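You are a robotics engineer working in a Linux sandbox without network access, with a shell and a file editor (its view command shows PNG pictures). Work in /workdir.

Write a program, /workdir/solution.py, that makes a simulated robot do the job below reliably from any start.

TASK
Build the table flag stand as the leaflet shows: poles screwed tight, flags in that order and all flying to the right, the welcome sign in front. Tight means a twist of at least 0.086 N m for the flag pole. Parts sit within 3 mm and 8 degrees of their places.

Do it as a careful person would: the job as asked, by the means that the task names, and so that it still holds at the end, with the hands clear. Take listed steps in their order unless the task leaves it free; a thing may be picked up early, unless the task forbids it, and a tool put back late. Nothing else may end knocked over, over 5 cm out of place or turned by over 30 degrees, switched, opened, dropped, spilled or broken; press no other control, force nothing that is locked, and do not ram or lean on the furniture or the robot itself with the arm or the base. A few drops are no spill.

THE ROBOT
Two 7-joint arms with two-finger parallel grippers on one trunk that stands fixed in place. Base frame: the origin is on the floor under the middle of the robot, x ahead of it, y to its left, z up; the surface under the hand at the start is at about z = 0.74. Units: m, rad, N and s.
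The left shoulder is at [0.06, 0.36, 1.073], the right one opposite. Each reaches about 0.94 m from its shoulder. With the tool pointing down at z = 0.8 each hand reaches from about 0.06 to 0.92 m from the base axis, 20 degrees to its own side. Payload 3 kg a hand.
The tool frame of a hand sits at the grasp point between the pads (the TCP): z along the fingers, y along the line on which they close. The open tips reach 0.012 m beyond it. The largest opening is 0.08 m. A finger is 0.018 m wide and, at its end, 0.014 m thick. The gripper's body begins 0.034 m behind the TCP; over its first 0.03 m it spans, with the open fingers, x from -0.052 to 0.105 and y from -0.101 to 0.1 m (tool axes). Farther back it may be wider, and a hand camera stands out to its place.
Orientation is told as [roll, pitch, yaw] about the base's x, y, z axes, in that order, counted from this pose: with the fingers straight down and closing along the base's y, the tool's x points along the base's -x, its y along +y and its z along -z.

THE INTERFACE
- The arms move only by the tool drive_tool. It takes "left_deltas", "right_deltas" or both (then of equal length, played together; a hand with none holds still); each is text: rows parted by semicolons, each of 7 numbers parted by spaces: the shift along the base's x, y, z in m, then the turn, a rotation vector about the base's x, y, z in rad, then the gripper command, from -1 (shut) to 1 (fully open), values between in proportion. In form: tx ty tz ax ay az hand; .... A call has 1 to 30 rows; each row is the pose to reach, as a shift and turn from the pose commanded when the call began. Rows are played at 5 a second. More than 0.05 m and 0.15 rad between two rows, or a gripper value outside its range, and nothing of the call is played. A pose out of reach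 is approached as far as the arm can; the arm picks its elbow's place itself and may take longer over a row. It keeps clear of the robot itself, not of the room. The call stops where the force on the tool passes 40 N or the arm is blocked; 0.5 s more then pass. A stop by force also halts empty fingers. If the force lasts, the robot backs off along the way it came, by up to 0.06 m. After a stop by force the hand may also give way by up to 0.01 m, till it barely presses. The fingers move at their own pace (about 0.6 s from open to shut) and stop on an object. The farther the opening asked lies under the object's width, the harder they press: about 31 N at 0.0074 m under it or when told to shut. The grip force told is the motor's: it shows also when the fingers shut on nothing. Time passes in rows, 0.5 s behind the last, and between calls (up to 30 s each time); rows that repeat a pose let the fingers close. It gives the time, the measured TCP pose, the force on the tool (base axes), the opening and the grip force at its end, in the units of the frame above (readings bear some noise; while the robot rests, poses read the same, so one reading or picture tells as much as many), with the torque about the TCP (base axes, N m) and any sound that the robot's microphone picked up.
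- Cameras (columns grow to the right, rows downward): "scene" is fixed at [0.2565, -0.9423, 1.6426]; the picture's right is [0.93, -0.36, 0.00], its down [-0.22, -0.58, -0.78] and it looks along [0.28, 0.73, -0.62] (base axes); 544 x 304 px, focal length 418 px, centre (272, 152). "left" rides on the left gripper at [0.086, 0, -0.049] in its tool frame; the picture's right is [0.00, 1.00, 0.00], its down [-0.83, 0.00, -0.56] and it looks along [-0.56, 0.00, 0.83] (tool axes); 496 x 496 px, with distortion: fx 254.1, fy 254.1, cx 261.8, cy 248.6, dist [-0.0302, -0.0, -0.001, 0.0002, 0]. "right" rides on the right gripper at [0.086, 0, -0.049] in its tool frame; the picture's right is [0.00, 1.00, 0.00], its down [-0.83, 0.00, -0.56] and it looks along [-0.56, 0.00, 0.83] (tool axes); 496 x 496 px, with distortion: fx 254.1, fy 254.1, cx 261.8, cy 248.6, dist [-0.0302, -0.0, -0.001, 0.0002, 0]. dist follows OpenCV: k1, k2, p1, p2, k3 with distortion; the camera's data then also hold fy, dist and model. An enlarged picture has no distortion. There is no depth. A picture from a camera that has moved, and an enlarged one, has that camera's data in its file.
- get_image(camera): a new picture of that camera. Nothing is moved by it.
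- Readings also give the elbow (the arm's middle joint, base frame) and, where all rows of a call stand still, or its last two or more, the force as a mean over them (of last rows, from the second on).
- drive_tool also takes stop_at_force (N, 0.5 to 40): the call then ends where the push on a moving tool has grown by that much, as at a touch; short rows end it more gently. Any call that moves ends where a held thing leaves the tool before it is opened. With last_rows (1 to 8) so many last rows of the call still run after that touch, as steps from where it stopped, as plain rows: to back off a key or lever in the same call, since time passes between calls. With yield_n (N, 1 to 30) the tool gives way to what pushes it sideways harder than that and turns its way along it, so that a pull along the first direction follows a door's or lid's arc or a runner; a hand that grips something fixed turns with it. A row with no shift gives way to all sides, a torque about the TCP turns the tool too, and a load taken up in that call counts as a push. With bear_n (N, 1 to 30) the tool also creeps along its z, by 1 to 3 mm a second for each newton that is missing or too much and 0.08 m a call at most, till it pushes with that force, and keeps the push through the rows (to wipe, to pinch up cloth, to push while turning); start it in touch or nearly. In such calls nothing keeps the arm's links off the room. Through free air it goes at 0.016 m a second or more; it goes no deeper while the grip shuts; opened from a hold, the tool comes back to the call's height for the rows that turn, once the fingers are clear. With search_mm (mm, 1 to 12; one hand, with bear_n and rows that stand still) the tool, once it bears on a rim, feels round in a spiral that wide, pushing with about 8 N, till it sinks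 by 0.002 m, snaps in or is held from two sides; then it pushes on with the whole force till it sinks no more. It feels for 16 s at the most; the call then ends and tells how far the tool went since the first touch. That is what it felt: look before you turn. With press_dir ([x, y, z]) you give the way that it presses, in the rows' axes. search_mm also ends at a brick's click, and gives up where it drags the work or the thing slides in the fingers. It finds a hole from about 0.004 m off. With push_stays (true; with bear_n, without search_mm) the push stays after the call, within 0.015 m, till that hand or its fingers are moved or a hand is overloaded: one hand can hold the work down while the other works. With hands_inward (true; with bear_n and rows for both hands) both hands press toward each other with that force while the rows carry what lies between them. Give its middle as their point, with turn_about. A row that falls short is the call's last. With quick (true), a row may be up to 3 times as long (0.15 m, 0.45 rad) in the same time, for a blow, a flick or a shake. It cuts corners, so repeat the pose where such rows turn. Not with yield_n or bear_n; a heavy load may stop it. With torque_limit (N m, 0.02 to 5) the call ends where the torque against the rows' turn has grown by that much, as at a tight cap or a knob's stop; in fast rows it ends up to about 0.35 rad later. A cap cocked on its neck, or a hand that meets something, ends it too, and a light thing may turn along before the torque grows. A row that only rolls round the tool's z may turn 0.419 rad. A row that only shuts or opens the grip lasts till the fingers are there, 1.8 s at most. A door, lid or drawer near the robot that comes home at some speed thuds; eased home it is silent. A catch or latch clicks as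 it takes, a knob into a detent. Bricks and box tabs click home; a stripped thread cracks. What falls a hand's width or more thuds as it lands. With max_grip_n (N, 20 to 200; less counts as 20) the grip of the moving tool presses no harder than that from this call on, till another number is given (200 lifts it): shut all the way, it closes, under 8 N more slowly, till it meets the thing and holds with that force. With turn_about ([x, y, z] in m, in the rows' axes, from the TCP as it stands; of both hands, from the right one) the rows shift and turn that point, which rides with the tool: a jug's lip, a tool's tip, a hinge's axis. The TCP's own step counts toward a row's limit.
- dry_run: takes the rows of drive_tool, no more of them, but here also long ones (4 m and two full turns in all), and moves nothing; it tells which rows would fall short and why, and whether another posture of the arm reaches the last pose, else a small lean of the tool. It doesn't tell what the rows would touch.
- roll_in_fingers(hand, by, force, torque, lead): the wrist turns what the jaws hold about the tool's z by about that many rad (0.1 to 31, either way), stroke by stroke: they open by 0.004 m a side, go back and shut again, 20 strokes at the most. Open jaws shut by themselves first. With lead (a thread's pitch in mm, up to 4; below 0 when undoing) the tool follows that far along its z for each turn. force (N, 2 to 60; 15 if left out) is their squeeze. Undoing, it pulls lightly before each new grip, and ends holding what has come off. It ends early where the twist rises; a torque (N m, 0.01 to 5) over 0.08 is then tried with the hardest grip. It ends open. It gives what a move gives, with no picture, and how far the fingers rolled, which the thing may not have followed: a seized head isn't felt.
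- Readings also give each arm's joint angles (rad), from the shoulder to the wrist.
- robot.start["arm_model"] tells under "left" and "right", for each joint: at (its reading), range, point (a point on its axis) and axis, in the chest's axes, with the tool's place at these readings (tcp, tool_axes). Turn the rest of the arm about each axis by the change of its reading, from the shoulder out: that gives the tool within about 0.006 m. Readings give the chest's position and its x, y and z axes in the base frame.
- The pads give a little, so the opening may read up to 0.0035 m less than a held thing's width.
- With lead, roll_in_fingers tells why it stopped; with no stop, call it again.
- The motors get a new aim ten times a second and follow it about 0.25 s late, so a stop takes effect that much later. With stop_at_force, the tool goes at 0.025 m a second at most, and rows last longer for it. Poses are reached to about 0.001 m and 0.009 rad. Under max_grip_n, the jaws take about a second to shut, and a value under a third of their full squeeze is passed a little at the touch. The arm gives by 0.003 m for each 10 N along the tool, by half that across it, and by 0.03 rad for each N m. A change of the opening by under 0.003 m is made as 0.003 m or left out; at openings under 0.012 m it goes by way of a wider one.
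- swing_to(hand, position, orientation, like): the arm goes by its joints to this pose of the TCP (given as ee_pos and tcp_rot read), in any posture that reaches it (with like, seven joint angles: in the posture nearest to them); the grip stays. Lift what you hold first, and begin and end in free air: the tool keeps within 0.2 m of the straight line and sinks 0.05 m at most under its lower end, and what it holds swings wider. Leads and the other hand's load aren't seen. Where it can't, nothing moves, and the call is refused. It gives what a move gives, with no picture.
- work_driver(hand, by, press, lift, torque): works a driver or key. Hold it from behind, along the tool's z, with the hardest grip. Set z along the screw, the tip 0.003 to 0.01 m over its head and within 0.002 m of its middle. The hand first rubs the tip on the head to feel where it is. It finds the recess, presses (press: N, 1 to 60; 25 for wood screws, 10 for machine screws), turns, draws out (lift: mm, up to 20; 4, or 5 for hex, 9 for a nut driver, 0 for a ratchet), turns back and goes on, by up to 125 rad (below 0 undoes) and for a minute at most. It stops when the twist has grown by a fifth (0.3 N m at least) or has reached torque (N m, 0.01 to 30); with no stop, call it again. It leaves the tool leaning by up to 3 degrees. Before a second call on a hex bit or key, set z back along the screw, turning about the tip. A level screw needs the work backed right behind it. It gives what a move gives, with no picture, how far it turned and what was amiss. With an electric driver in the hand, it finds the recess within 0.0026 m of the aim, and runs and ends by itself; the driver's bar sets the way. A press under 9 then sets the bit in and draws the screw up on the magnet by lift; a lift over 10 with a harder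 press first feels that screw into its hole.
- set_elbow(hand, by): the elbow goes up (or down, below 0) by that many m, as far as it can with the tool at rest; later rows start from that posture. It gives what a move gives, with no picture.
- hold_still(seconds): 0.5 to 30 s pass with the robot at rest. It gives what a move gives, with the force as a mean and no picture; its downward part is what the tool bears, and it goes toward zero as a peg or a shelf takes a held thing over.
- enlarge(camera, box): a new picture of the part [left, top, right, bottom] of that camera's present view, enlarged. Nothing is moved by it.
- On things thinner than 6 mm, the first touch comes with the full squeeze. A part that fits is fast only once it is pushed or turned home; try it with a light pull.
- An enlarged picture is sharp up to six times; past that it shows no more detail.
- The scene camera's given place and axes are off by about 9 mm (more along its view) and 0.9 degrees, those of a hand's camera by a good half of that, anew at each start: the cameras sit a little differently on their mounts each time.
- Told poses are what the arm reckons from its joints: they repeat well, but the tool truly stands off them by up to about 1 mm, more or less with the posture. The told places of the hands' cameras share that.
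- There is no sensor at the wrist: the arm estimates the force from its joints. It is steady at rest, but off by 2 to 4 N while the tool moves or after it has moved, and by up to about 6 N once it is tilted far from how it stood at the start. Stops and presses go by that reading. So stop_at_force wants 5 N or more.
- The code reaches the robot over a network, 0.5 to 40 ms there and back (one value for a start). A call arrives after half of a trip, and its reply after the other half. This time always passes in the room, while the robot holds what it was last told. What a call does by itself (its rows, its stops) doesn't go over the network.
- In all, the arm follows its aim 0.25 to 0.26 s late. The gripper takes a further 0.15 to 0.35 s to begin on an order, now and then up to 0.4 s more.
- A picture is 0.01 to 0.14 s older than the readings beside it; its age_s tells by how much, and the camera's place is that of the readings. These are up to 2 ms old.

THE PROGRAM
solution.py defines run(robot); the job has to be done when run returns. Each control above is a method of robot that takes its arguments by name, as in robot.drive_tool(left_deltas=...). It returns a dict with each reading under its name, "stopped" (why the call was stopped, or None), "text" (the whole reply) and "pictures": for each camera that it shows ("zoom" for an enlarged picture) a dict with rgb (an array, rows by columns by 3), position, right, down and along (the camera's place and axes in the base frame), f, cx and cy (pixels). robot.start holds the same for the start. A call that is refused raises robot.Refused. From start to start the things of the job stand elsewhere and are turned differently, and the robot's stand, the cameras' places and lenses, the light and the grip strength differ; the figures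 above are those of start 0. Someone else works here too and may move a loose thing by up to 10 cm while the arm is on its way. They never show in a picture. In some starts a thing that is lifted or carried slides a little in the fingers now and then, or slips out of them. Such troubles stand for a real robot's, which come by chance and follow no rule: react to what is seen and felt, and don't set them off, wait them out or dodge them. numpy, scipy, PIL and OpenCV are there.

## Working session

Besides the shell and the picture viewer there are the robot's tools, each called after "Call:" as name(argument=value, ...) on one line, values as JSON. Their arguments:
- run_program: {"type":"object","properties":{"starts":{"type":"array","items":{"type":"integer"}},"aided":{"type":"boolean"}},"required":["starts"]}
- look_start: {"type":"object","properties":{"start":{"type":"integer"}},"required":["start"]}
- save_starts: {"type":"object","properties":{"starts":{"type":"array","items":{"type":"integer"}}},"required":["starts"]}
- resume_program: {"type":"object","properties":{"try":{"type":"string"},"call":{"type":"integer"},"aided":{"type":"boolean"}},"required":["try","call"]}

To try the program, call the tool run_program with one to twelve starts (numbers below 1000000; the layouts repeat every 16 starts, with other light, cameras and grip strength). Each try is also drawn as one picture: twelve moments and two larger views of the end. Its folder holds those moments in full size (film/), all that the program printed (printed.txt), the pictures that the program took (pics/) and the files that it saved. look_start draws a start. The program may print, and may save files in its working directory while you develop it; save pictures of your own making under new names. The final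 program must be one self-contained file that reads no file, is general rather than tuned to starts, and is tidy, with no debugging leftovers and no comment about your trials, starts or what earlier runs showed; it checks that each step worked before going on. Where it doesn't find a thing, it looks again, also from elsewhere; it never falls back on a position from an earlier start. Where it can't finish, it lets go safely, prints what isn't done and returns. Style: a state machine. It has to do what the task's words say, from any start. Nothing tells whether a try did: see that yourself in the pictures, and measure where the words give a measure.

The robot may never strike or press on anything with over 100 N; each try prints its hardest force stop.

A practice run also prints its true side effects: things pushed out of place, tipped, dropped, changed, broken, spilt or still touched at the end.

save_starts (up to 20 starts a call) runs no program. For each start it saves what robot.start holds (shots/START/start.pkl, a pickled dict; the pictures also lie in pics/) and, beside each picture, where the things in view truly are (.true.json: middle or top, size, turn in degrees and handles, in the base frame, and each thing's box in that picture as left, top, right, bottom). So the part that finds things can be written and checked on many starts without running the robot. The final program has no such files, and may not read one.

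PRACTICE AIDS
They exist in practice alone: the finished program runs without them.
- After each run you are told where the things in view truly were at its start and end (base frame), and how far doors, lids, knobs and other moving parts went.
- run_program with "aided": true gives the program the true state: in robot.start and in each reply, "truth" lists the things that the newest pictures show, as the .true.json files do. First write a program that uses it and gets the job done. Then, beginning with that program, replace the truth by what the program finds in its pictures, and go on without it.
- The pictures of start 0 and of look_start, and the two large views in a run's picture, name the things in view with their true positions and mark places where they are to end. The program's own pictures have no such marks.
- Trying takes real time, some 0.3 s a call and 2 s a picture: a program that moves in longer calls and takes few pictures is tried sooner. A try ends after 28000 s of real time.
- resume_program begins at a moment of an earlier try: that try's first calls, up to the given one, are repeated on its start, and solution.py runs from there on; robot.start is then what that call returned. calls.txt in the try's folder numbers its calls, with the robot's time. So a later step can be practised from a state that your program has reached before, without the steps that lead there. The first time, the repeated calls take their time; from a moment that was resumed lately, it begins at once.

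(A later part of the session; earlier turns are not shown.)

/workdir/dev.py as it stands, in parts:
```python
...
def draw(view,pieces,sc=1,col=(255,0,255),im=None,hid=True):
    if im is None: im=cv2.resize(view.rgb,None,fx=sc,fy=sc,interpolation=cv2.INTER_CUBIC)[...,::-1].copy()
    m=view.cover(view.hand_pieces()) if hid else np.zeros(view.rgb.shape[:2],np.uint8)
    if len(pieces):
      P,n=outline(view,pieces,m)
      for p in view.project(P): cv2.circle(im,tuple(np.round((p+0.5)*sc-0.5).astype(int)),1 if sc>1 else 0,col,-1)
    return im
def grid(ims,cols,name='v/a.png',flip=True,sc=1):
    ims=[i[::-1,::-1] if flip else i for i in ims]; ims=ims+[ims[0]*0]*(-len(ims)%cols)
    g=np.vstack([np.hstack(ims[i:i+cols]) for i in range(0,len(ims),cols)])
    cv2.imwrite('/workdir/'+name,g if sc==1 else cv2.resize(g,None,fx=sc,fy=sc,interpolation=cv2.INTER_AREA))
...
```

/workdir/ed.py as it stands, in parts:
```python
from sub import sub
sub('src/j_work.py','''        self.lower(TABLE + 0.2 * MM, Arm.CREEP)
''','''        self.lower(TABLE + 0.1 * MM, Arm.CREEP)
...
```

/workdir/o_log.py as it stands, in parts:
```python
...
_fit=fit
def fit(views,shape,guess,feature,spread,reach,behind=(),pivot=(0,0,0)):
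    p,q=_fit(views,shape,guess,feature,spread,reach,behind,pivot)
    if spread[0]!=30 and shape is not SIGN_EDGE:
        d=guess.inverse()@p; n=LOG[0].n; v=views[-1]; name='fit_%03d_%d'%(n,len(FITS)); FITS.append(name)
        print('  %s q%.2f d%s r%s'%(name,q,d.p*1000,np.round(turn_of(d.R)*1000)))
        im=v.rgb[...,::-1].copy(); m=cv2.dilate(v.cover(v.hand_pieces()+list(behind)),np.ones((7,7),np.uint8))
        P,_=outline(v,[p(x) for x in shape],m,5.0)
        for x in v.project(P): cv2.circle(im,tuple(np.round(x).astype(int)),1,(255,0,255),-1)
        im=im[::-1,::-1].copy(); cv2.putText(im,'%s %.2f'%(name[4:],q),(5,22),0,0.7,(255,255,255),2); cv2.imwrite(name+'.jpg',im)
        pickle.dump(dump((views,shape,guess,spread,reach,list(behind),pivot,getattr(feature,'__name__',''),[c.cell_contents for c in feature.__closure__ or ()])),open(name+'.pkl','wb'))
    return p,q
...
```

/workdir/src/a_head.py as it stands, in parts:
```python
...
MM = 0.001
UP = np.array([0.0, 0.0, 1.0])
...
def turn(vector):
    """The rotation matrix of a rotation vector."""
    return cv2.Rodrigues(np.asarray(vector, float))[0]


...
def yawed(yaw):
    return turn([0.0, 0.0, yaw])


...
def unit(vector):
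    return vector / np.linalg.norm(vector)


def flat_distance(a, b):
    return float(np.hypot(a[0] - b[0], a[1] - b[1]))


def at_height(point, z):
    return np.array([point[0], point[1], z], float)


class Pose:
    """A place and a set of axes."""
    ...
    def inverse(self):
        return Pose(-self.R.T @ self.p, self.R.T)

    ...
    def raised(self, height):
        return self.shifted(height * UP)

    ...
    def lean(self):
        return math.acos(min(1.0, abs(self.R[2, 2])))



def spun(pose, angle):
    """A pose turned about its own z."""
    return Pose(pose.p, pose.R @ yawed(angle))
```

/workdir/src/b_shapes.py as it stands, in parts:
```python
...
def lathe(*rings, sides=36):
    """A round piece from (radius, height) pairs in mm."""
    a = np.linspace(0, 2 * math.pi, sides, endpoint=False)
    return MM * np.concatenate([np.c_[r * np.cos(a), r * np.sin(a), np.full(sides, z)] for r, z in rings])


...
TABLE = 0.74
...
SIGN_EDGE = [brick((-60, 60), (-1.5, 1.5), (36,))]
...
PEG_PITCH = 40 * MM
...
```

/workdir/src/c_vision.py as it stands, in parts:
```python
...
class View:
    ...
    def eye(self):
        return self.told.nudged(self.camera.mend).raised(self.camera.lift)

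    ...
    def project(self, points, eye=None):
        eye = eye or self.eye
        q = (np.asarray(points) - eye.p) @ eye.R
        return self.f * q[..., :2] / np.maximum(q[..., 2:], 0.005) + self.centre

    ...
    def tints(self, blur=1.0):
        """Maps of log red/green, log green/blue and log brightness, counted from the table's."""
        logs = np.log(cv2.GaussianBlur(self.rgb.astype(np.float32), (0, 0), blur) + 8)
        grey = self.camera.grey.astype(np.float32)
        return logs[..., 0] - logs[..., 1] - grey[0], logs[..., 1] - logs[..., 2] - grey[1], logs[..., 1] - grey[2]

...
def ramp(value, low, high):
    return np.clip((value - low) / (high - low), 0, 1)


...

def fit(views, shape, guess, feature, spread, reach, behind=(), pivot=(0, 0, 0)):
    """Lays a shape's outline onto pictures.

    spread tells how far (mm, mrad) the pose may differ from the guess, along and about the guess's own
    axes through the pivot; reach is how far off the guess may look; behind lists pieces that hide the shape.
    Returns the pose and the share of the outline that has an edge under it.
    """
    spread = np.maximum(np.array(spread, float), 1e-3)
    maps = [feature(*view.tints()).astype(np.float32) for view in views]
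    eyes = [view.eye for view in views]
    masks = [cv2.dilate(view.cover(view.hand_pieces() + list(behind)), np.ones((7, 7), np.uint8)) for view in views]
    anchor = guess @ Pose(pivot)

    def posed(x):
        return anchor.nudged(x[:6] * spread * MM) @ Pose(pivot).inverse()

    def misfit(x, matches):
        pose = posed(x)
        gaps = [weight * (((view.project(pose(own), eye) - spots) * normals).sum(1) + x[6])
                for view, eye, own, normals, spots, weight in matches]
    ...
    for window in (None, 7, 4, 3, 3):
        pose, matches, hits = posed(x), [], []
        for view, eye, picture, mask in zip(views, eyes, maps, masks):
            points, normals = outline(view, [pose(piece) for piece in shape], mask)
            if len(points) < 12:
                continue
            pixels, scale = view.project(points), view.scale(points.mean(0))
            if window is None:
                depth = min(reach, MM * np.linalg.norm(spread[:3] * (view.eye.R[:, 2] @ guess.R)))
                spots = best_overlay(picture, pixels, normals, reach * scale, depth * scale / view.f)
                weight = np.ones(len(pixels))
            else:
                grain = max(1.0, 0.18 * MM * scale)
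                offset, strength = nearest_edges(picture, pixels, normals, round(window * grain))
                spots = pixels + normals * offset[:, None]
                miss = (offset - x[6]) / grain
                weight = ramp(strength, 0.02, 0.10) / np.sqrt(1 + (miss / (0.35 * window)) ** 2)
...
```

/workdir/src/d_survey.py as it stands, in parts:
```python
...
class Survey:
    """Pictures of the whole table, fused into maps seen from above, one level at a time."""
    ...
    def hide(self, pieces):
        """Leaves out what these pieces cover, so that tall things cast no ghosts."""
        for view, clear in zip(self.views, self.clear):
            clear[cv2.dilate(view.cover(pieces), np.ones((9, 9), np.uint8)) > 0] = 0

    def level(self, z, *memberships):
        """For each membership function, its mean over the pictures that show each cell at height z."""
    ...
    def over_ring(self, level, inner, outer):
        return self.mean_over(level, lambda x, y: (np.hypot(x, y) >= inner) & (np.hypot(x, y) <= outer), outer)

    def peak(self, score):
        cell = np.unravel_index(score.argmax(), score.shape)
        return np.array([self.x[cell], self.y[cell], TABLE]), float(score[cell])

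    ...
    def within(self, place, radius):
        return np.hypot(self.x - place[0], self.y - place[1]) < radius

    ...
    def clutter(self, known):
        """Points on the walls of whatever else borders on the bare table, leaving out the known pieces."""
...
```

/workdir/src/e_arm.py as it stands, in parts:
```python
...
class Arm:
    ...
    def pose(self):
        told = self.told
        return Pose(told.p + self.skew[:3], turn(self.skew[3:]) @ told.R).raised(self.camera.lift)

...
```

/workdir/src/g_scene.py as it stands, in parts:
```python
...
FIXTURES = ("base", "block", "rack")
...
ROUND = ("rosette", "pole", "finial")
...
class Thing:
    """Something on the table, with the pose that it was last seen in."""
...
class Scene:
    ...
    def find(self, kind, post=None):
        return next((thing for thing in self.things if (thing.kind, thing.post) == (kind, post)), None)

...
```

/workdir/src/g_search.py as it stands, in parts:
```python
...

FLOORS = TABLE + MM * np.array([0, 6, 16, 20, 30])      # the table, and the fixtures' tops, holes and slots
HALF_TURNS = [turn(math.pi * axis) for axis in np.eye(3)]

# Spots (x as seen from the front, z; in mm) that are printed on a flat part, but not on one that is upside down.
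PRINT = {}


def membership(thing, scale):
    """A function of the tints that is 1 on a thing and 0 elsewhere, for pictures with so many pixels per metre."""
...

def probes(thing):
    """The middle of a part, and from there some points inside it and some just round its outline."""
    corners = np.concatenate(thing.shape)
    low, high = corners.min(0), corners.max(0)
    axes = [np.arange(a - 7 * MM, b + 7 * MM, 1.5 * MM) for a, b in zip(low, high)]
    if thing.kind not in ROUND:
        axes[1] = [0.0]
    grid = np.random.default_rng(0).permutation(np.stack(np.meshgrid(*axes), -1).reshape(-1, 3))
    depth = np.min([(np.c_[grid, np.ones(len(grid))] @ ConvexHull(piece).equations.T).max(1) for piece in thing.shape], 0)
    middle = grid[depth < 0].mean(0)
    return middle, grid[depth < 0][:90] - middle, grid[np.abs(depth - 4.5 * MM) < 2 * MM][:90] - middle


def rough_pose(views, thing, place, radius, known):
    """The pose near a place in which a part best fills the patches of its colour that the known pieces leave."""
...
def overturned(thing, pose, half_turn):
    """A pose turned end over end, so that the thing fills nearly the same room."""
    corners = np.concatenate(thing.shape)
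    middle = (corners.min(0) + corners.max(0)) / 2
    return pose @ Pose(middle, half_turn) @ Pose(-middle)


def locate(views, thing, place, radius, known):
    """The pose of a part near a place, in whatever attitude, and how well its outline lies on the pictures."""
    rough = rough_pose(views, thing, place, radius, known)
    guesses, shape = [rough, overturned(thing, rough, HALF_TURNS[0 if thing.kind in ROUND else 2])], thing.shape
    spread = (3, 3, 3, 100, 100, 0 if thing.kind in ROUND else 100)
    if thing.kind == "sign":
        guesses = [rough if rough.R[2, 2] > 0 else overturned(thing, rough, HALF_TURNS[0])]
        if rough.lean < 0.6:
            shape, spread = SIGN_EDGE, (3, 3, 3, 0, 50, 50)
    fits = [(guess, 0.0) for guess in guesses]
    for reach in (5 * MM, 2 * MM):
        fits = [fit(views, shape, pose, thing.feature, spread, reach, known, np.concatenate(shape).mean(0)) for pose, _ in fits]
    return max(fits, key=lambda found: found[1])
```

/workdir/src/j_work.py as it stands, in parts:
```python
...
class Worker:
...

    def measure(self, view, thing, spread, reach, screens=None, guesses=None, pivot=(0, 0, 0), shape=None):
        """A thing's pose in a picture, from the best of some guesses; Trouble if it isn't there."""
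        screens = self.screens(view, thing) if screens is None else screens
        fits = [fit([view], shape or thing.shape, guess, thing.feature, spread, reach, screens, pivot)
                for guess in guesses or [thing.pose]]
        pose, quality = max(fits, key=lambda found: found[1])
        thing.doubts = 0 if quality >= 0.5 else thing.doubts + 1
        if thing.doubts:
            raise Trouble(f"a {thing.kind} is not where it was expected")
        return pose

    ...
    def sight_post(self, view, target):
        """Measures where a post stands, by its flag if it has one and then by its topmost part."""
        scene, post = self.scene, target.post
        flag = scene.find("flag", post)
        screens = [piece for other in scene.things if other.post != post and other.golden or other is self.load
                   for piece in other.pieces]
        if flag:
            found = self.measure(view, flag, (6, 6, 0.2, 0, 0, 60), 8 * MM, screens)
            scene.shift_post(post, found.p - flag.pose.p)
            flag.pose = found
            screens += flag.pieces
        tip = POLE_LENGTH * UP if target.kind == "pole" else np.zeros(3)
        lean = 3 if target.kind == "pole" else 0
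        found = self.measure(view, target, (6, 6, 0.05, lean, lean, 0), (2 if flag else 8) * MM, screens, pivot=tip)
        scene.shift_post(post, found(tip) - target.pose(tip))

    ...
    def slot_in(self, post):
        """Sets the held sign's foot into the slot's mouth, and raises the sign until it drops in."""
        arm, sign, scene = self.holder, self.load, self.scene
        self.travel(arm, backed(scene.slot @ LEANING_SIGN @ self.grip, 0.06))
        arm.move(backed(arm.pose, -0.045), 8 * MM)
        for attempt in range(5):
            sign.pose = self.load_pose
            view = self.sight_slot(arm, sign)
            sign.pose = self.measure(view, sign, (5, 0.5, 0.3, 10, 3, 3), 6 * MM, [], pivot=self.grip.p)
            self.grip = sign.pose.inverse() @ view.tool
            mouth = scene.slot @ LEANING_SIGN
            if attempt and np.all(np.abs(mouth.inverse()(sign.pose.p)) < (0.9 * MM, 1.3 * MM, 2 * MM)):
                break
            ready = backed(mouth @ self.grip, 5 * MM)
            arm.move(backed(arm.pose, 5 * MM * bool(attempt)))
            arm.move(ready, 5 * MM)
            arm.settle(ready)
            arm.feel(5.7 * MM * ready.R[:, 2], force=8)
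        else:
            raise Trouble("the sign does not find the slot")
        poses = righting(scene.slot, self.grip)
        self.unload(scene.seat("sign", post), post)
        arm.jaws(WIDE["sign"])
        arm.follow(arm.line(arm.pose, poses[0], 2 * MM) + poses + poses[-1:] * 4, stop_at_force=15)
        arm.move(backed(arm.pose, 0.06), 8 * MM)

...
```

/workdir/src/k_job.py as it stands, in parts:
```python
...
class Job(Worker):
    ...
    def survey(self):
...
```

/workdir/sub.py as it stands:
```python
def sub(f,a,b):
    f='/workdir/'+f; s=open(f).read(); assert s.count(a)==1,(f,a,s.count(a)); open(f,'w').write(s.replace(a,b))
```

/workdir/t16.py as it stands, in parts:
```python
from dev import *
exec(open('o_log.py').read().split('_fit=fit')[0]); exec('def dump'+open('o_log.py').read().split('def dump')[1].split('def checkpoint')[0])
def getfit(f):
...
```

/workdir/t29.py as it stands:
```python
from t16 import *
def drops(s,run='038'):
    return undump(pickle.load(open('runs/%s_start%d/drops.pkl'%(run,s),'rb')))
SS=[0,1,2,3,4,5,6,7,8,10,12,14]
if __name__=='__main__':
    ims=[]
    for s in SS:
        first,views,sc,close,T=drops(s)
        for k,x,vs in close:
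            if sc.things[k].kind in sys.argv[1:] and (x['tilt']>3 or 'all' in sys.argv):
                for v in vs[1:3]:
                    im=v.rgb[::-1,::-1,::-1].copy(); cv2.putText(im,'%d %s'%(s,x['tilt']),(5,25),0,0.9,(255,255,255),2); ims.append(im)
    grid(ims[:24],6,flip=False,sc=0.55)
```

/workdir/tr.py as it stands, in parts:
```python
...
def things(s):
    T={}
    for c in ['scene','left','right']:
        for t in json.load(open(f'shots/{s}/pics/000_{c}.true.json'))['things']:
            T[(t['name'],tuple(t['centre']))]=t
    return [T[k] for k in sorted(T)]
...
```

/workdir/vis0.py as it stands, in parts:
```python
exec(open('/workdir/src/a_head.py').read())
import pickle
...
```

View /workdir/v/a.png

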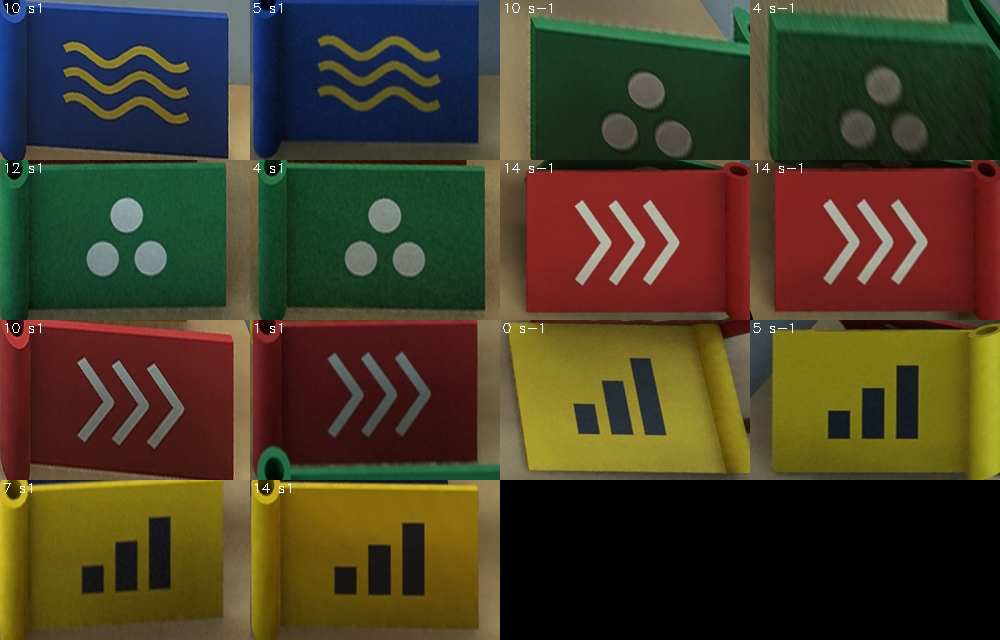

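```bash
cd /workdir; cat >> t33.py <<'E'
for _,im in sorted(best['blue',1],key=lambda i:-i[0])[:4]:
    m=((im[...,2].astype(int)-im[...,0])>0); m[:16]=0; m[:,:40]=0; m[:,205:]=0
    n,lab,st,_=cv2.connectedComponentsWithStats(np.uint8(m))
    for k in range(1,n):
        if st[k,4]<400: continue
        v,u=np.nonzero(lab==k); x=(u-125)*0.4; z=(80-v)*0.4; c=(x.min()+x.max())/2
        r=least_squares(lambda p:p[0]+p[1]*(x-c)+p[2]*np.sin(2*np.pi*(x-c)/p[3]+p[4])-z,[z.mean(),0,3,30,0])
        print('%.1f %.1f'%(x.min(),x.max()),r.x,'w',len(u)*0.16/np.ptp(x))
ims=[]
for s in (0,5,14):
    first,views,sc,close,T=drops(s)
    for k,x,vs in close:
        t=sc.things[k]
        if t.colour and x['tilt']>3:
            rack=sc.find('rack')
            for v in (vs[0],vs[3]):
                ims.append(draw(v,[(rack.pose@Pose([0,PEG_PITCH*i,0]))(lathe((2.8,0),(2.8,30))) for i in range(4)]))
grid(ims[:6],3,sc=0.8)
E
python t33.py
```

```text
-24.4 25.2 [ 9.18 -0.07  3.26 27.25  0.11] w 4.006451612903225
-24.4 25.2 [-0.92 -0.07  3.26 27.32  0.13] w 4.064516129032257
-24.8 25.2 [-10.99  -0.07   3.25  27.3    0.07] w 4.24
-34.0 31.6 [-30.12  -0.03   0.04  85.7    0.11] w 3.3707317073170735
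-22.8 25.6 [12.76 -0.01  3.23 26.54  0.06] w 3.9867768595041317
-22.8 25.6 [ 2.76 -0.01  3.2  26.58  0.08] w 3.9636363636363634
-22.8 25.6 [-7.22 -0.02  3.22 26.57  0.06] w 4.0694214876033055
-34.0 31.6 [-28.45  -0.     0.06  39.02   7.86] w 6.726829268292684
-23.6 23.6 [ 9.7  -0.08  3.25 25.88  0.12] w 4.044067796610169
-23.6 23.6 [-0.37 -0.08  3.24 25.88  0.13] w 4.064406779661017
-23.6 23.6 [-10.46  -0.09   3.23  25.91   0.11] w 4.216949152542372
-34.0 31.6 [-29.92  -0.04   0.03  48.7    0.83] w 3.760975609756098
-22.4 26.0 [12.46 -0.02  3.26 26.37  0.06] w 4.04297520661157
-22.4 25.6 [ 2.44 -0.02  3.24 26.35  0.04] w 4.086666666666667
-22.4 25.6 [-7.56 -0.02  3.24 26.4   0.02] w 4.1866666666666665
-34.0 31.6 [-28.72  -0.01  -0.03  29.96   0.33] w 6.182926829268293
```

View /workdir/v/a.png

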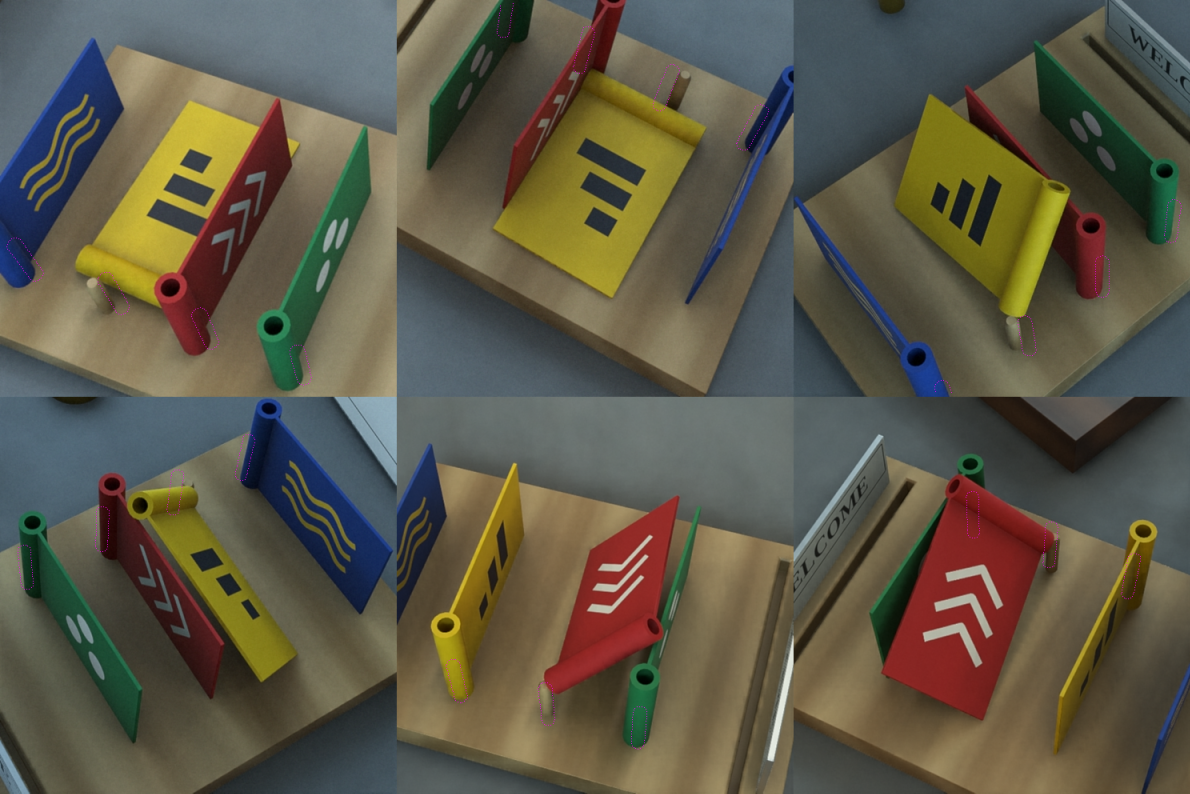

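```bash
cd /workdir; cp -r src src_bak3; cat sub.py; cat t16.py; python - <<'E'
from sub import sub
g='src/g_search.py'
sub(g,'''FLOORS = TABLE + MM * np.array([0, 6, 16, 20, 30])      # the table, and the fixtures' tops, holes and slots
HALF_TURNS = [turn(math.pi * axis) for axis in np.eye(3)]

# Spots (x as seen from the front, z; in mm) that are printed on a flat part, but not on one that is upside down.
PRINT = {}
''','''FLOORS = TABLE + MM * np.array([0, 6, 16, 30])      # the table, and the fixtures' tops, holes and slots
HALF_TURNS = [turn(math.pi * axis) for axis in np.eye(3)]
SEARCH_RADIUS = {"rosette": 0.05, "pole": 0.17, "flag": 0.09, "finial": 0.05, "sign": 0.10}

# What is printed on both faces of the flat parts: the pen's width and its strokes, in mm from the face's middle.
# The waves on the blue flag look the same upside down.
PRINTS = {"yellow": (9, [[(x, -10), (x, top)] for x, top in ((-13, -7), (0, 2), (13, 11))]),
          "red": (3, [[(x, 16), (x + 11, 0), (x, -16)] for x in (-19, -6, 8)]),
          "green": (13, [[dot, dot] for dot in ((0, 10), (-10, -8), (10, -8))]),
          "blue": (1, [[(-24, 0), (24, 0)]]),
          "sign": (10, [[(-38, 5), (38, 5)]])}
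''')
sub(g,'''def probes(thing):''','''def sightings(survey, thing, clutter):
    """The places where a survey shows a part's colour, the likeliest first."""
    member = membership(thing, 750)
    score = np.max([survey.over_ring(survey.level(TABLE + height, member)[0], 0, 6 * MM if thing.kind in ROUND else 15 * MM)
                    for height in MM * np.array([6, 20, 36, 52])], 0)
    cells = np.dstack([survey.x, survey.y])
    score *= ramp(KDTree(clutter[:, :2]).query(cells, distance_upper_bound=0.03)[0], -0.01, 0.03)
    score /= 1 + (np.linalg.norm(cells - thing.pose.p[:2], axis=2) / 0.25) ** 2
    places = []
    for _ in range(3):
        places.append(survey.peak(score)[0])
        score[survey.within(places[-1], SEARCH_RADIUS[thing.kind])] = 0
    return places


def probes(thing):''')
s=open(g).read()
s=s[:s.index('def locate(')]+'''def legibility(views, thing, pose):
    """How much better a flat part's print reads in this pose than upside down, from -1 to 1."""
    width, strokes = PRINTS[thing.colour or thing.kind]
    half = np.array([34, 22] if thing.colour else [52, 13])
    template = np.zeros(2 * half[::-1] + 1, np.float32)
    cv2.polylines(template, [np.int32(stroke) + half for stroke in strokes], False, 1.0, width)
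    middle = thing.shape[-1].mean(0)
    x, z = MM * np.array(np.meshgrid(*(np.arange(-n - 3, n + 4) for n in half)))
    margins, weights = [], []
    for view in views:
        facing = -unit(pose.inverse()(view.eye.p) - middle)[1]
        pixels = view.project(pose(middle + np.dstack([x * np.sign(facing), 0 * x, z])))
        light = cv2.remap(view.tints()[2], np.float32(pixels), None, cv2.INTER_LINEAR, borderMode=cv2.BORDER_REPLICATE)
        ink = light if thing.colour in ("red", "green") else -light
        right, wrong = (cv2.matchTemplate(ink, np.ascontiguousarray(way), cv2.TM_CCOEFF_NORMED).max()
                        for way in (template, template[::-1, ::-1]))
        margins.append(right - wrong)
        weights.append(facing ** 2 * max(right, wrong, 0.01) ** 2)
    return np.dot(margins, weights) / (sum(weights) + 0.02)


def right_way_up(views, thing, pose):
    """Of the two poses that a flat part's outline allows, the one its print speaks for, else the one nearer to its last."""
    other, corners = overturned(thing, pose, HALF_TURNS[0]), np.concatenate(thing.shape)
    near, far = (np.linalg.norm(it(corners) - thing.pose(corners), axis=1).mean() for it in (pose, other))
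    return pose if legibility(views, thing, pose) + 0.04 * np.sign(far - near) > 0 else other


def at_rest(thing, pose):
    """A measured pose, made upright and set onto a floor if it is nearly so."""
    corners = np.concatenate(thing.shape)
    if thing.kind == "rosette" and pose.R[2, 2] < 0:      # its two faces can't be told apart
        pose = overturned(thing, pose, HALF_TURNS[0])
    if pose.R[2, 2] > math.cos(0.14):
        top = corners[:, 2].max() * UP
        pose = Pose(pose(top) - top, yawed(pose.yaw))
    gap = min(FLOORS - pose(corners)[:, 2].min(), key=abs)
    return pose.raised(gap) if abs(gap) < 3 * MM else pose


def locate(views, thing, place, known):
    """The pose of a part near a place, in whatever attitude, and how well its outline lies on the pictures."""
    rough = rough_pose(views, thing, place, SEARCH_RADIUS[thing.kind], known)
    guesses, shape = [rough, overturned(thing, rough, HALF_TURNS[0 if thing.kind in ROUND else 2])], thing.shape
    spread = (3, 3, 3, 100, 100, 0 if thing.kind in ROUND else 100)
    if thing.kind == "sign":
        guesses = [rough if rough.R[2, 2] > 0 else overturned(thing, rough, HALF_TURNS[0])]
        if rough.lean < 0.6:
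            shape, spread = SIGN_EDGE, (3, 3, 3, 0, 50, 50)
    fits = [(guess, 0.0) for guess in guesses]
    for reach in (5 * MM, 2 * MM):
        fits = [fit(views, shape, pose, thing.feature, spread, reach, known, Pose(np.concatenate(shape).mean(0)))
                for pose, _ in fits]
    pose, quality = max(fits, key=lambda found: found[1])
    return at_rest(thing, pose if thing.kind in ROUND else right_way_up(views, thing, pose)), quality
'''
open(g,'w').write(s)
c='src/c_vision.py'
sub(c,'behind=(), pivot=(0, 0, 0)):','behind=(), pivot=ORIGIN):')
sub(c,'''along and about the guess's own
    axes through the pivot; reach is how far off the guess may look; behind lists pieces that hide the shape.''','''along and about the axes of the pivot,
    a pose in the shape's frame; reach is how far off the guess may look; behind lists pieces that hide the shape.''')
sub(c,'anchor = guess @ Pose(pivot)','anchor = guess @ pivot')
sub(c,'@ Pose(pivot).inverse()','@ pivot.inverse()')
sub(c,'(view.eye.R[:, 2] @ guess.R)','(view.eye.R[:, 2] @ anchor.R)')
sub('src/a_head.py','''        return math.acos(min(1.0, abs(self.R[2, 2])))



''','''        return math.acos(min(1.0, abs(self.R[2, 2])))


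ORIGIN = Pose([0, 0, 0])


''')
j='src/j_work.py'
sub(j,'pivot=(0, 0, 0), shape=None','pivot=ORIGIN, shape=None')
sub(j,'screens, pivot=tip)','screens, pivot=Pose(tip))')
sub(j,'pivot=self.grip.p)','pivot=Pose(self.grip.p))')
sub('o_log.py','behind=(),pivot=(0,0,0))','behind=(),pivot=ORIGIN)')
E
cat > t34.py <<'E'
from t29 import *
for s in SS:
    first,views,sc,close,T=drops(s)
    known=[p for o in sc.things if o.kind not in FIXTURES and not o.doubts for p in o.pieces]
    sv=Survey(views); sv.hide(known)
    for k,x,vs in close:
        t=sc.things[k]; c=np.array(x['centre']); t0=time.time()
        if t.kind not in sys.argv[1:]: continue
        t.pose=Pose(at_height(t.pose.p,TABLE),t.pose.R)
        pl=sightings(sv,t,sc.clutter); d=[round(flat_distance(p,c)*1000) for p in pl]; t1=time.time()
        p,q=locate(vs,t,c+0.01,known); cs=np.concatenate(t.shape); m=p((cs.min(0)+cs.max(0))/2)
        print(s,t.kind,t.colour or '',d,'q%.2f'%q,'err',(m-c)*1000,'tilt %.0f/%d'%(math.degrees(math.acos(min(1,p.R[2,2]))),x['tilt']),'low %.1f'%((p(cs)[:,2].min()-TABLE)*1000),'' if t.kind in ROUND else 'leg %.2f'%legibility(vs,t,p),'%.1f %.1fs'%(t1-t0,time.time()-t1))
E
python t34.py sign flag pole finial
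```

```text
def sub(f,a,b):
    f='/workdir/'+f; s=open(f).read(); assert s.count(a)==1,(f,a,s.count(a)); open(f,'w').write(s.replace(a,b))
from dev import *
exec(open('o_log.py').read().split('_fit=fit')[0]); exec('def dump'+open('o_log.py').read().split('def dump')[1].split('def checkpoint')[0])
def getfit(f):
    views,shape,guess,spread,reach,behind,pivot,name,cl=undump(pickle.load(open(f,'rb')))
    return views,shape,guess,(likeness(cl[0]) if cl else globals()[name]),spread,reach,behind,pivot
if __name__=='__main__':
  ims=[]
  for f in sorted(glob.glob('runs/02[12]_start4/fit_*.pkl')):
    a=list(getfit(f))
    if tuple(a[4])!=(2,0.3,2,30,30,0): continue
    o=[]
    for sp in ((2,0.3,2,30,30,0),(0.4,0.3,3,15,15,0),(0.2,0.2,3,8,8,0)):
        a[4]=sp; p,q=fit(*a); d=a[2].inverse()@p; o.append('q%.2f %s'%(q,d([0,0,0.0228])*1000-(0,0,22.8)))
    print(f[-14:],*o,sep='   ')
    ims.append(cv2.imread(f[:-3]+'jpg'))
  grid(ims,5,flip=False,sc=0.75)
0 sign  [4, 263, 330] q0.94 err [-2.54  0.9   1.22] tilt 123/121 low 0.0 leg 0.54 1.7 1.8s
0 flag yellow [23, 70, 464] q0.39 err [ 0.86 -2.73 13.8 ] tilt 62/90 low 11.7 leg 0.20 1.0 2.1s
0 finial  [2, 260, 305] q0.81 err [-0.98 -0.31  0.39] tilt 0/0 low 0.0  0.9 1.7s
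0 finial  [2, 181, 220] q0.85 err [-2.2   1.25  0.39] tilt 0/0 low 0.0  0.9 1.9s
1 sign  [5, 262, 289] q0.87 err [0.29 0.92 1.02] tilt 92/90 low 16.0 leg 0.65 1.5 1.8s
1 finial  [2, 319, 391] q0.96 err [0.29 0.11 0.39] tilt 0/0 low 0.0  0.9 1.7s
1 finial  [2, 319, 641] q0.90 err [0.49 0.85 0.39] tilt 0/0 low 0.0  0.8 1.7s
1 pole  [67, 132, 430] q0.84 err [-0.24 -0.01  0.58] tilt 57/57 low 23.7  0.8 1.9s
2 sign  [376, 21, 418] q0.73 err [2.02 5.45 0.38] tilt 175/0 low 16.0 leg 0.22 1.6 1.8s
2 finial  [2, 424, 764] q0.85 err [ 1.17 -0.5   0.39] tilt 0/0 low 0.0  0.9 1.8s
2 finial  [1, 425, 507] q0.96 err [ 0.65 -0.5   0.39] tilt 0/0 low 0.0  0.9 1.8s
2 pole  [3, 507, 766] q0.95 err [0.61 0.05 0.5 ] tilt 0/0 low 30.0  0.9 1.8s
3 sign  [225, 291, 18] q0.94 err [1.79 4.57 0.31] tilt 176/0 low 16.0 leg 0.12 1.5 1.7s
3 finial  [1, 308, 703] q0.92 err [ 0.55 -1.01  0.39] tilt 0/0 low 0.0  0.9 1.7s
3 finial  [1, 310, 812] q0.95 err [ 0.09 -1.53  0.39] tilt 0/0 low 0.0  0.8 1.7s
3 pole  [21, 267, 194] q0.95 err [0.23 0.23 0.5 ] tilt 0/0 low 30.0  0.8 1.8s
4 sign  [253, 305, 25] q0.99 err [ 0.45 -0.67  0.  ] tilt 0/0 low 16.0 leg -0.08 1.2 1.3s
4 finial  [3, 224, 644] q0.81 err [ 0.24 -1.03  0.39] tilt 0/0 low 0.0  0.7 1.6s
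4 pole  [81, 492, 658] q0.96 err [ 0.78  0.1  -0.33] tilt 91/91 low 0.0  0.9 2.0s
5 sign  [228, 283, 314] q0.87 err [-0.05  1.46  0.06] tilt 178/0 low 16.0 leg 0.09 1.6 1.8s
5 flag yellow [20, 261, 482] q0.97 err [-0.06  1.25 -0.26] tilt 43/44 low 16.0 leg 0.43 1.1 2.2s
5 finial  [2, 265, 269] q0.94 err [-1.2   1.43  0.39] tilt 0/0 low 0.0  0.9 1.7s
5 finial  [3, 127, 174] q0.95 err [-0.89  1.74  0.39] tilt 0/0 low 0.0  0.9 1.7s
6 sign  [259, 305, 341] q0.77 err [-0.31  3.1   0.24] tilt 179/0 low 16.0 leg 0.28 1.6 1.8s
6 finial  [3, 233, 620] q0.84 err [-2.23  2.32 -0.29] tilt 86/85 low 0.0  0.9 1.6s
6 finial  [3, 238, 801] q0.72 err [-1.77  2.59  0.39] tilt 0/0 low 0.0  0.9 1.6s
6 pole  [80, 674, 838] q0.95 err [-1.26  1.86 -0.75] tilt 103/103 low 0.0  0.8 1.8s
7 sign  [219, 265, 20] q0.95 err [-0.14  0.16  0.1 ] tilt 179/0 low 16.0 leg 0.08 1.6 1.7s
7 flag red [25, 71, 113] q0.91 err [-0.46  0.37  0.  ] tilt 0/0 low 16.0 leg 0.61 1.0 2.0s
7 finial  [2, 170, 426] q0.91 err [-0.54 -0.7   0.39] tilt 0/0 low 0.0  0.9 1.7s
7 finial  [6, 173, 580] q0.87 err [-1.02 -0.35 -0.26] tilt 86/85 low 0.0  0.8 1.6s
8 sign  [235, 304, 299] q0.90 err [0.1  1.26 0.06] tilt 180/0 low 16.0 leg 0.06 1.5 1.7s
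8 finial  [2, 316, 367] q0.90 err [0.98 0.39 0.39] tilt 0/0 low 0.0  0.9 1.7s
8 pole  [83, 402, 584] q0.95 err [ 0.43  0.75 -0.72] tilt 103/103 low 0.0  0.8 1.9s
10 sign  [23, 309, 371] q0.88 err [ 2.59 -0.68  0.23] tilt 176/0 low 16.0 leg 0.16 1.6 1.7s
10 flag yellow [11, 463, 84] q0.78 err [1.33 0.03 0.  ] tilt 0/0 low 16.0 leg 0.38 1.0 2.0s
10 finial  [2, 170, 200] q0.76 err [ 0.98 -0.38  0.39] tilt 0/0 low 0.0  0.9 1.6s
12 sign  [7, 221, 265] q0.95 err [-0.56 -0.54  1.46] tilt 88/90 low 16.0 leg 0.63 1.5 1.7s
12 finial  [1, 425, 617] q0.87 err [0.3  0.3  0.39] tilt 0/0 low 0.0  0.8 1.6s
12 finial  [1, 204, 246] q0.78 err [-0.21 -0.86  0.39] tilt 0/0 low 0.0  0.9 1.7s
12 pole  [65, 279, 701] q0.96 err [ 1.12 -0.64 -0.46] tilt 103/103 low 0.0  0.9 1.9s
14 sign  [276, 332, 343] q0.88 err [ 1.32 -0.76  0.18] tilt 177/0 low 16.0 leg 0.15 1.5 1.7s
14 flag red [6, 94, 350] q0.84 err [ 0.45 -0.22 -0.5 ] tilt 46/46 low 16.0 leg 0.65 1.0 1.8s
14 finial  [2, 352, 730] q0.79 err [ 0.47 -1.25  0.39] tilt 0/0 low 0.0  0.7 1.3s
14 finial  [3, 355, 401] q0.96 err [ 0.35 -0.88  0.39] tilt 0/0 low 0.0  0.7 1.4s
14 pole  [76, 401, 743] q0.94 err [ 0.58 -0.26 -0.17] tilt 104/103 low 0.0  0.7 1.5s
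```

```bash
cd /workdir; cat > t35.py <<'E'
from t29 import *
ims=[]
for s in (2,3,6,7,10,14):
    first,views,sc,close,T=drops(s)
    known=[p for o in sc.things if o.kind not in FIXTURES and not o.doubts for p in o.pieces]
    for k,x,vs in close:
        t=sc.things[k]
        if t.kind!='sign': continue
        p,q=locate(vs,t,np.array(x['centre'])+0.01,known)
        if p.R[2,2]<0: p=overturned(t,p,HALF_TURNS[0])
        p=at_rest(t,p)
        for v in vs:
            f=-unit(p.inverse()(v.eye.p)-(0,0,0.018))[1]; side=np.sign(f)
            X,Z=np.meshgrid(np.arange(-70,70,0.5),np.arange(28,-28,-0.5))
            P=p(MM*np.dstack([side*X,0*X-1.5*side,Z+18]))
            im=cv2.remap(v.rgb,np.float32(v.project(P)),None,cv2.INTER_LINEAR)[...,::-1].copy()
            cv2.rectangle(im,(20,20),(260,92),(255,0,255),1)
            cv2.putText(im,'%d f%.2f'%(s,f),(2,12),0,0.45,(0,255,0),1); ims.append(im)
grid(ims,4,flip=False)
E
python t35.py
```

```text
(no output)
```

View /workdir/v/a.png

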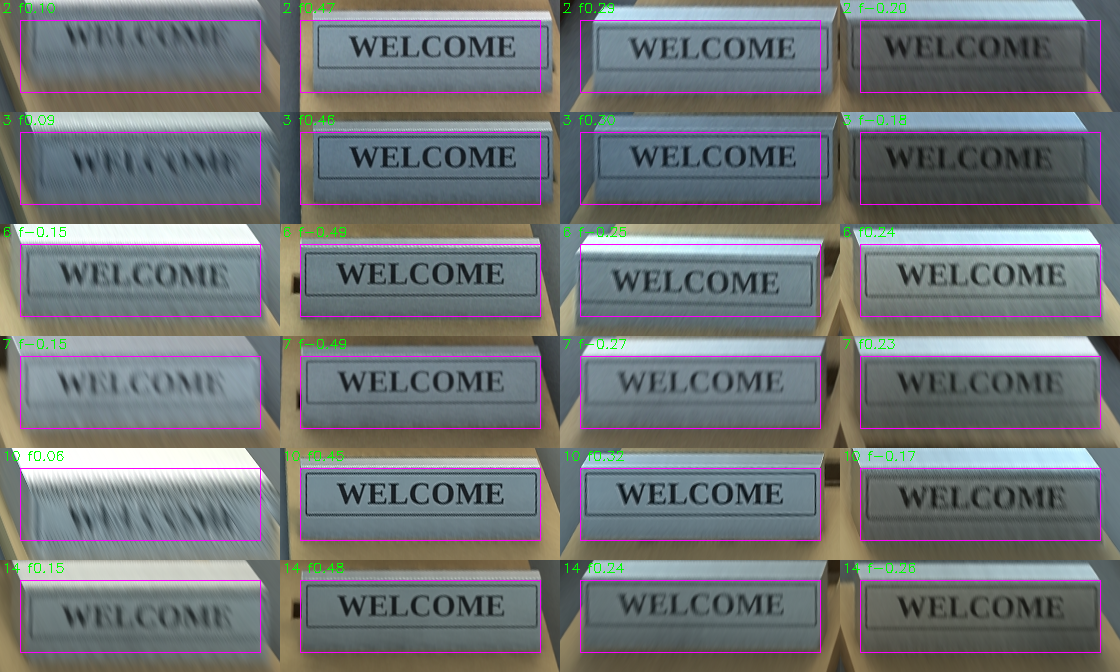

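```bash
cd /workdir; python - <<'E'
from sub import sub
g='src/g_search.py'
sub(g,'''    middle = thing.shape[-1].mean(0)
''','''    middle, thickness = thing.shape[-1].mean(0), np.ptp(thing.shape[-1][:, 1])
''')
sub(g,'''np.dstack([x * np.sign(facing), 0 * x, z])))''','''np.sign(facing) * np.dstack([x, 0 * x - thickness / 2, z * np.sign(facing)])))''')
sub(g,'''        ink = light if thing.colour in ("red", "green") else -light
''','''        ink = np.abs(light - np.median(light, axis=1, keepdims=True))
''')
sub(g,'''        score[survey.within(places[-1], SEARCH_RADIUS[thing.kind])] = 0
    return places
''','''        score[survey.within(places[-1], radius)] = 0
    if all(flat_distance(place, thing.pose.p) > radius / 2 for place in places):
        places.insert(int(thing.kind != "sign"), at_height(thing.pose.p, TABLE))     # a standing sign hardly shows
    return places
''')
sub(g,'''    member = membership(thing, 750)
''','''    member, radius = membership(thing, 750), SEARCH_RADIUS[thing.kind]
''')
E
python t34.py sign flag
cat > t36.py <<'E'
from t29 import *
for s in SS[:8]:
    first,views,sc,close,T=drops(s)
    P={k:locate(vs,sc.things[k],np.array(x['centre']),[p for o in sc.things if o.kind not in FIXTURES and not o.doubts for p in o.pieces])[0] for k,x,vs in close}
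    for k in P: sc.things[k].pose=P[k]
    known=[p for o in sc.things if o.kind not in FIXTURES for p in o.pieces]
    out=[]
    for k,x,vs in close:
        for t in (Thing('sign',ORIGIN),Thing('finial',ORIGIN),Thing('rosette',ORIGIN),Thing('pole',ORIGIN),Thing('flag',ORIGIN,'yellow')):
            if SEARCH_RADIUS[t.kind]>1.2*SEARCH_RADIUS[sc.things[k].kind]: continue
            out.append('%s %.2f'%(t.kind[:3],locate(vs,t,np.array(x['centre']),known)[1]))
    print(s,*out)
E
python t36.py
```

```text
0 sign  [4, 263, 330] q0.94 err [-2.54  0.9   1.22] tilt 123/121 low 0.0 leg 0.49 1.7 1.9s
0 flag yellow [23, 70, 464] q0.39 err [ 0.86 -2.73 13.8 ] tilt 62/90 low 11.7 leg 0.21 1.1 2.1s
1 sign  [5, 262, 289] q0.87 err [0.29 0.92 1.02] tilt 92/90 low 16.0 leg 0.55 1.5 1.8s
2 sign  [376, 21, 418] q0.73 err [0.61 5.64 0.  ] tilt 0/0 low 16.0 leg 0.42 1.5 1.7s
3 sign  [225, 291, 18] q0.94 err [0.7  4.69 0.  ] tilt 0/0 low 16.0 leg 0.51 1.6 1.8s
4 sign  [253, 305, 25] q0.99 err [ 0.45 -0.67  0.  ] tilt 0/0 low 16.0 leg 0.41 1.6 1.8s
5 sign  [1, 228, 283, 314] q0.87 err [-0.76  1.36  0.  ] tilt 0/0 low 16.0 leg 0.46 1.6 1.8s
5 flag yellow [20, 53, 261, 482] q0.97 err [-0.06  1.25 -0.26] tilt 43/44 low 16.0 leg 0.39 1.1 1.7s
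6 sign  [2, 259, 305, 341] q0.77 err [-0.55  3.17  0.  ] tilt 0/0 low 16.0 leg 0.25 1.2 1.4s
7 sign  [219, 265, 20] q0.95 err [-0.47  0.17  0.  ] tilt 0/0 low 16.0 leg 0.45 1.2 1.4s
7 flag red [25, 71, 113] q0.91 err [-0.46  0.37  0.  ] tilt 0/0 low 16.0 leg 0.62 0.9 2.0s
8 sign  [2, 235, 304, 299] q0.90 err [-0.02  1.28  0.  ] tilt 0/0 low 16.0 leg 0.47 1.6 1.9s
10 sign  [23, 309, 371] q0.88 err [ 1.4  -0.58  0.  ] tilt 0/0 low 16.0 leg 0.47 1.6 1.8s
10 flag yellow [11, 463, 84] q0.78 err [1.33 0.03 0.  ] tilt 0/0 low 16.0 leg 0.38 1.1 2.1s
12 sign  [7, 221, 265] q0.95 err [-0.56 -0.54  1.46] tilt 88/90 low 16.0 leg 0.55 1.5 1.4s
14 sign  [1, 276, 332, 343] q0.88 err [ 0.37 -0.71  0.  ] tilt 0/0 low 16.0 leg 0.42 1.1 1.3s
14 flag red [6, 50, 94, 350] q0.84 err [ 0.45 -0.22 -0.5 ] tilt 46/46 low 16.0 leg 0.65 0.9 2.0s
0 sig 0.13 fin 0.10 ros 0.02 fla 0.02 sig 0.33 fin 0.55 ros 0.69 fla 0.95 fin 0.90 ros 0.00 fin 0.91 ros 0.93
1 sig 0.35 fin 0.73 ros 0.43 fla 0.00 fin 0.98 ros 0.17 fin 0.96 ros 0.21 sig 0.71 fin 0.00 ros 0.79 pol 0.90 fla 0.01
2 sig 0.32 fin 0.17 ros 0.23 fla 0.00 fin 0.97 ros 0.09 fin 0.98 ros 0.01 sig 0.31 fin 0.00 ros 0.21 pol 0.63 fla 0.02
3 sig 0.32 fin 0.72 ros 0.20 fla 0.00 fin 0.97 ros 0.01 fin 0.96 ros 0.00 sig 0.28 fin 0.00 ros 0.24 pol 0.66 fla 0.00
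4 sig 0.33 fin 0.91 ros 0.30 fla 0.00 fin 0.94 ros 0.01 sig 0.00 fin 0.00 ros 1.00 pol 0.80 fla 0.00
5 sig 0.00 fin 0.21 ros 0.25 fla 0.00 sig 0.13 fin 0.82 ros 0.56 fla 0.16 fin 1.00 ros 0.24 fin 0.97 ros 0.13
6 sig 0.00 fin 0.24 ros 0.24 fla 0.00 fin 0.91 ros 0.39 fin 0.77 ros 0.19 sig 0.03 fin 0.00 ros 0.80 pol 0.59 fla 0.01
7 sig 0.00 fin 0.95 ros 0.27 fla 0.00 sig 0.13 fin 0.22 ros 0.39 fla 0.88 fin 0.96 ros 0.04 fin 0.96 ros 0.46
```

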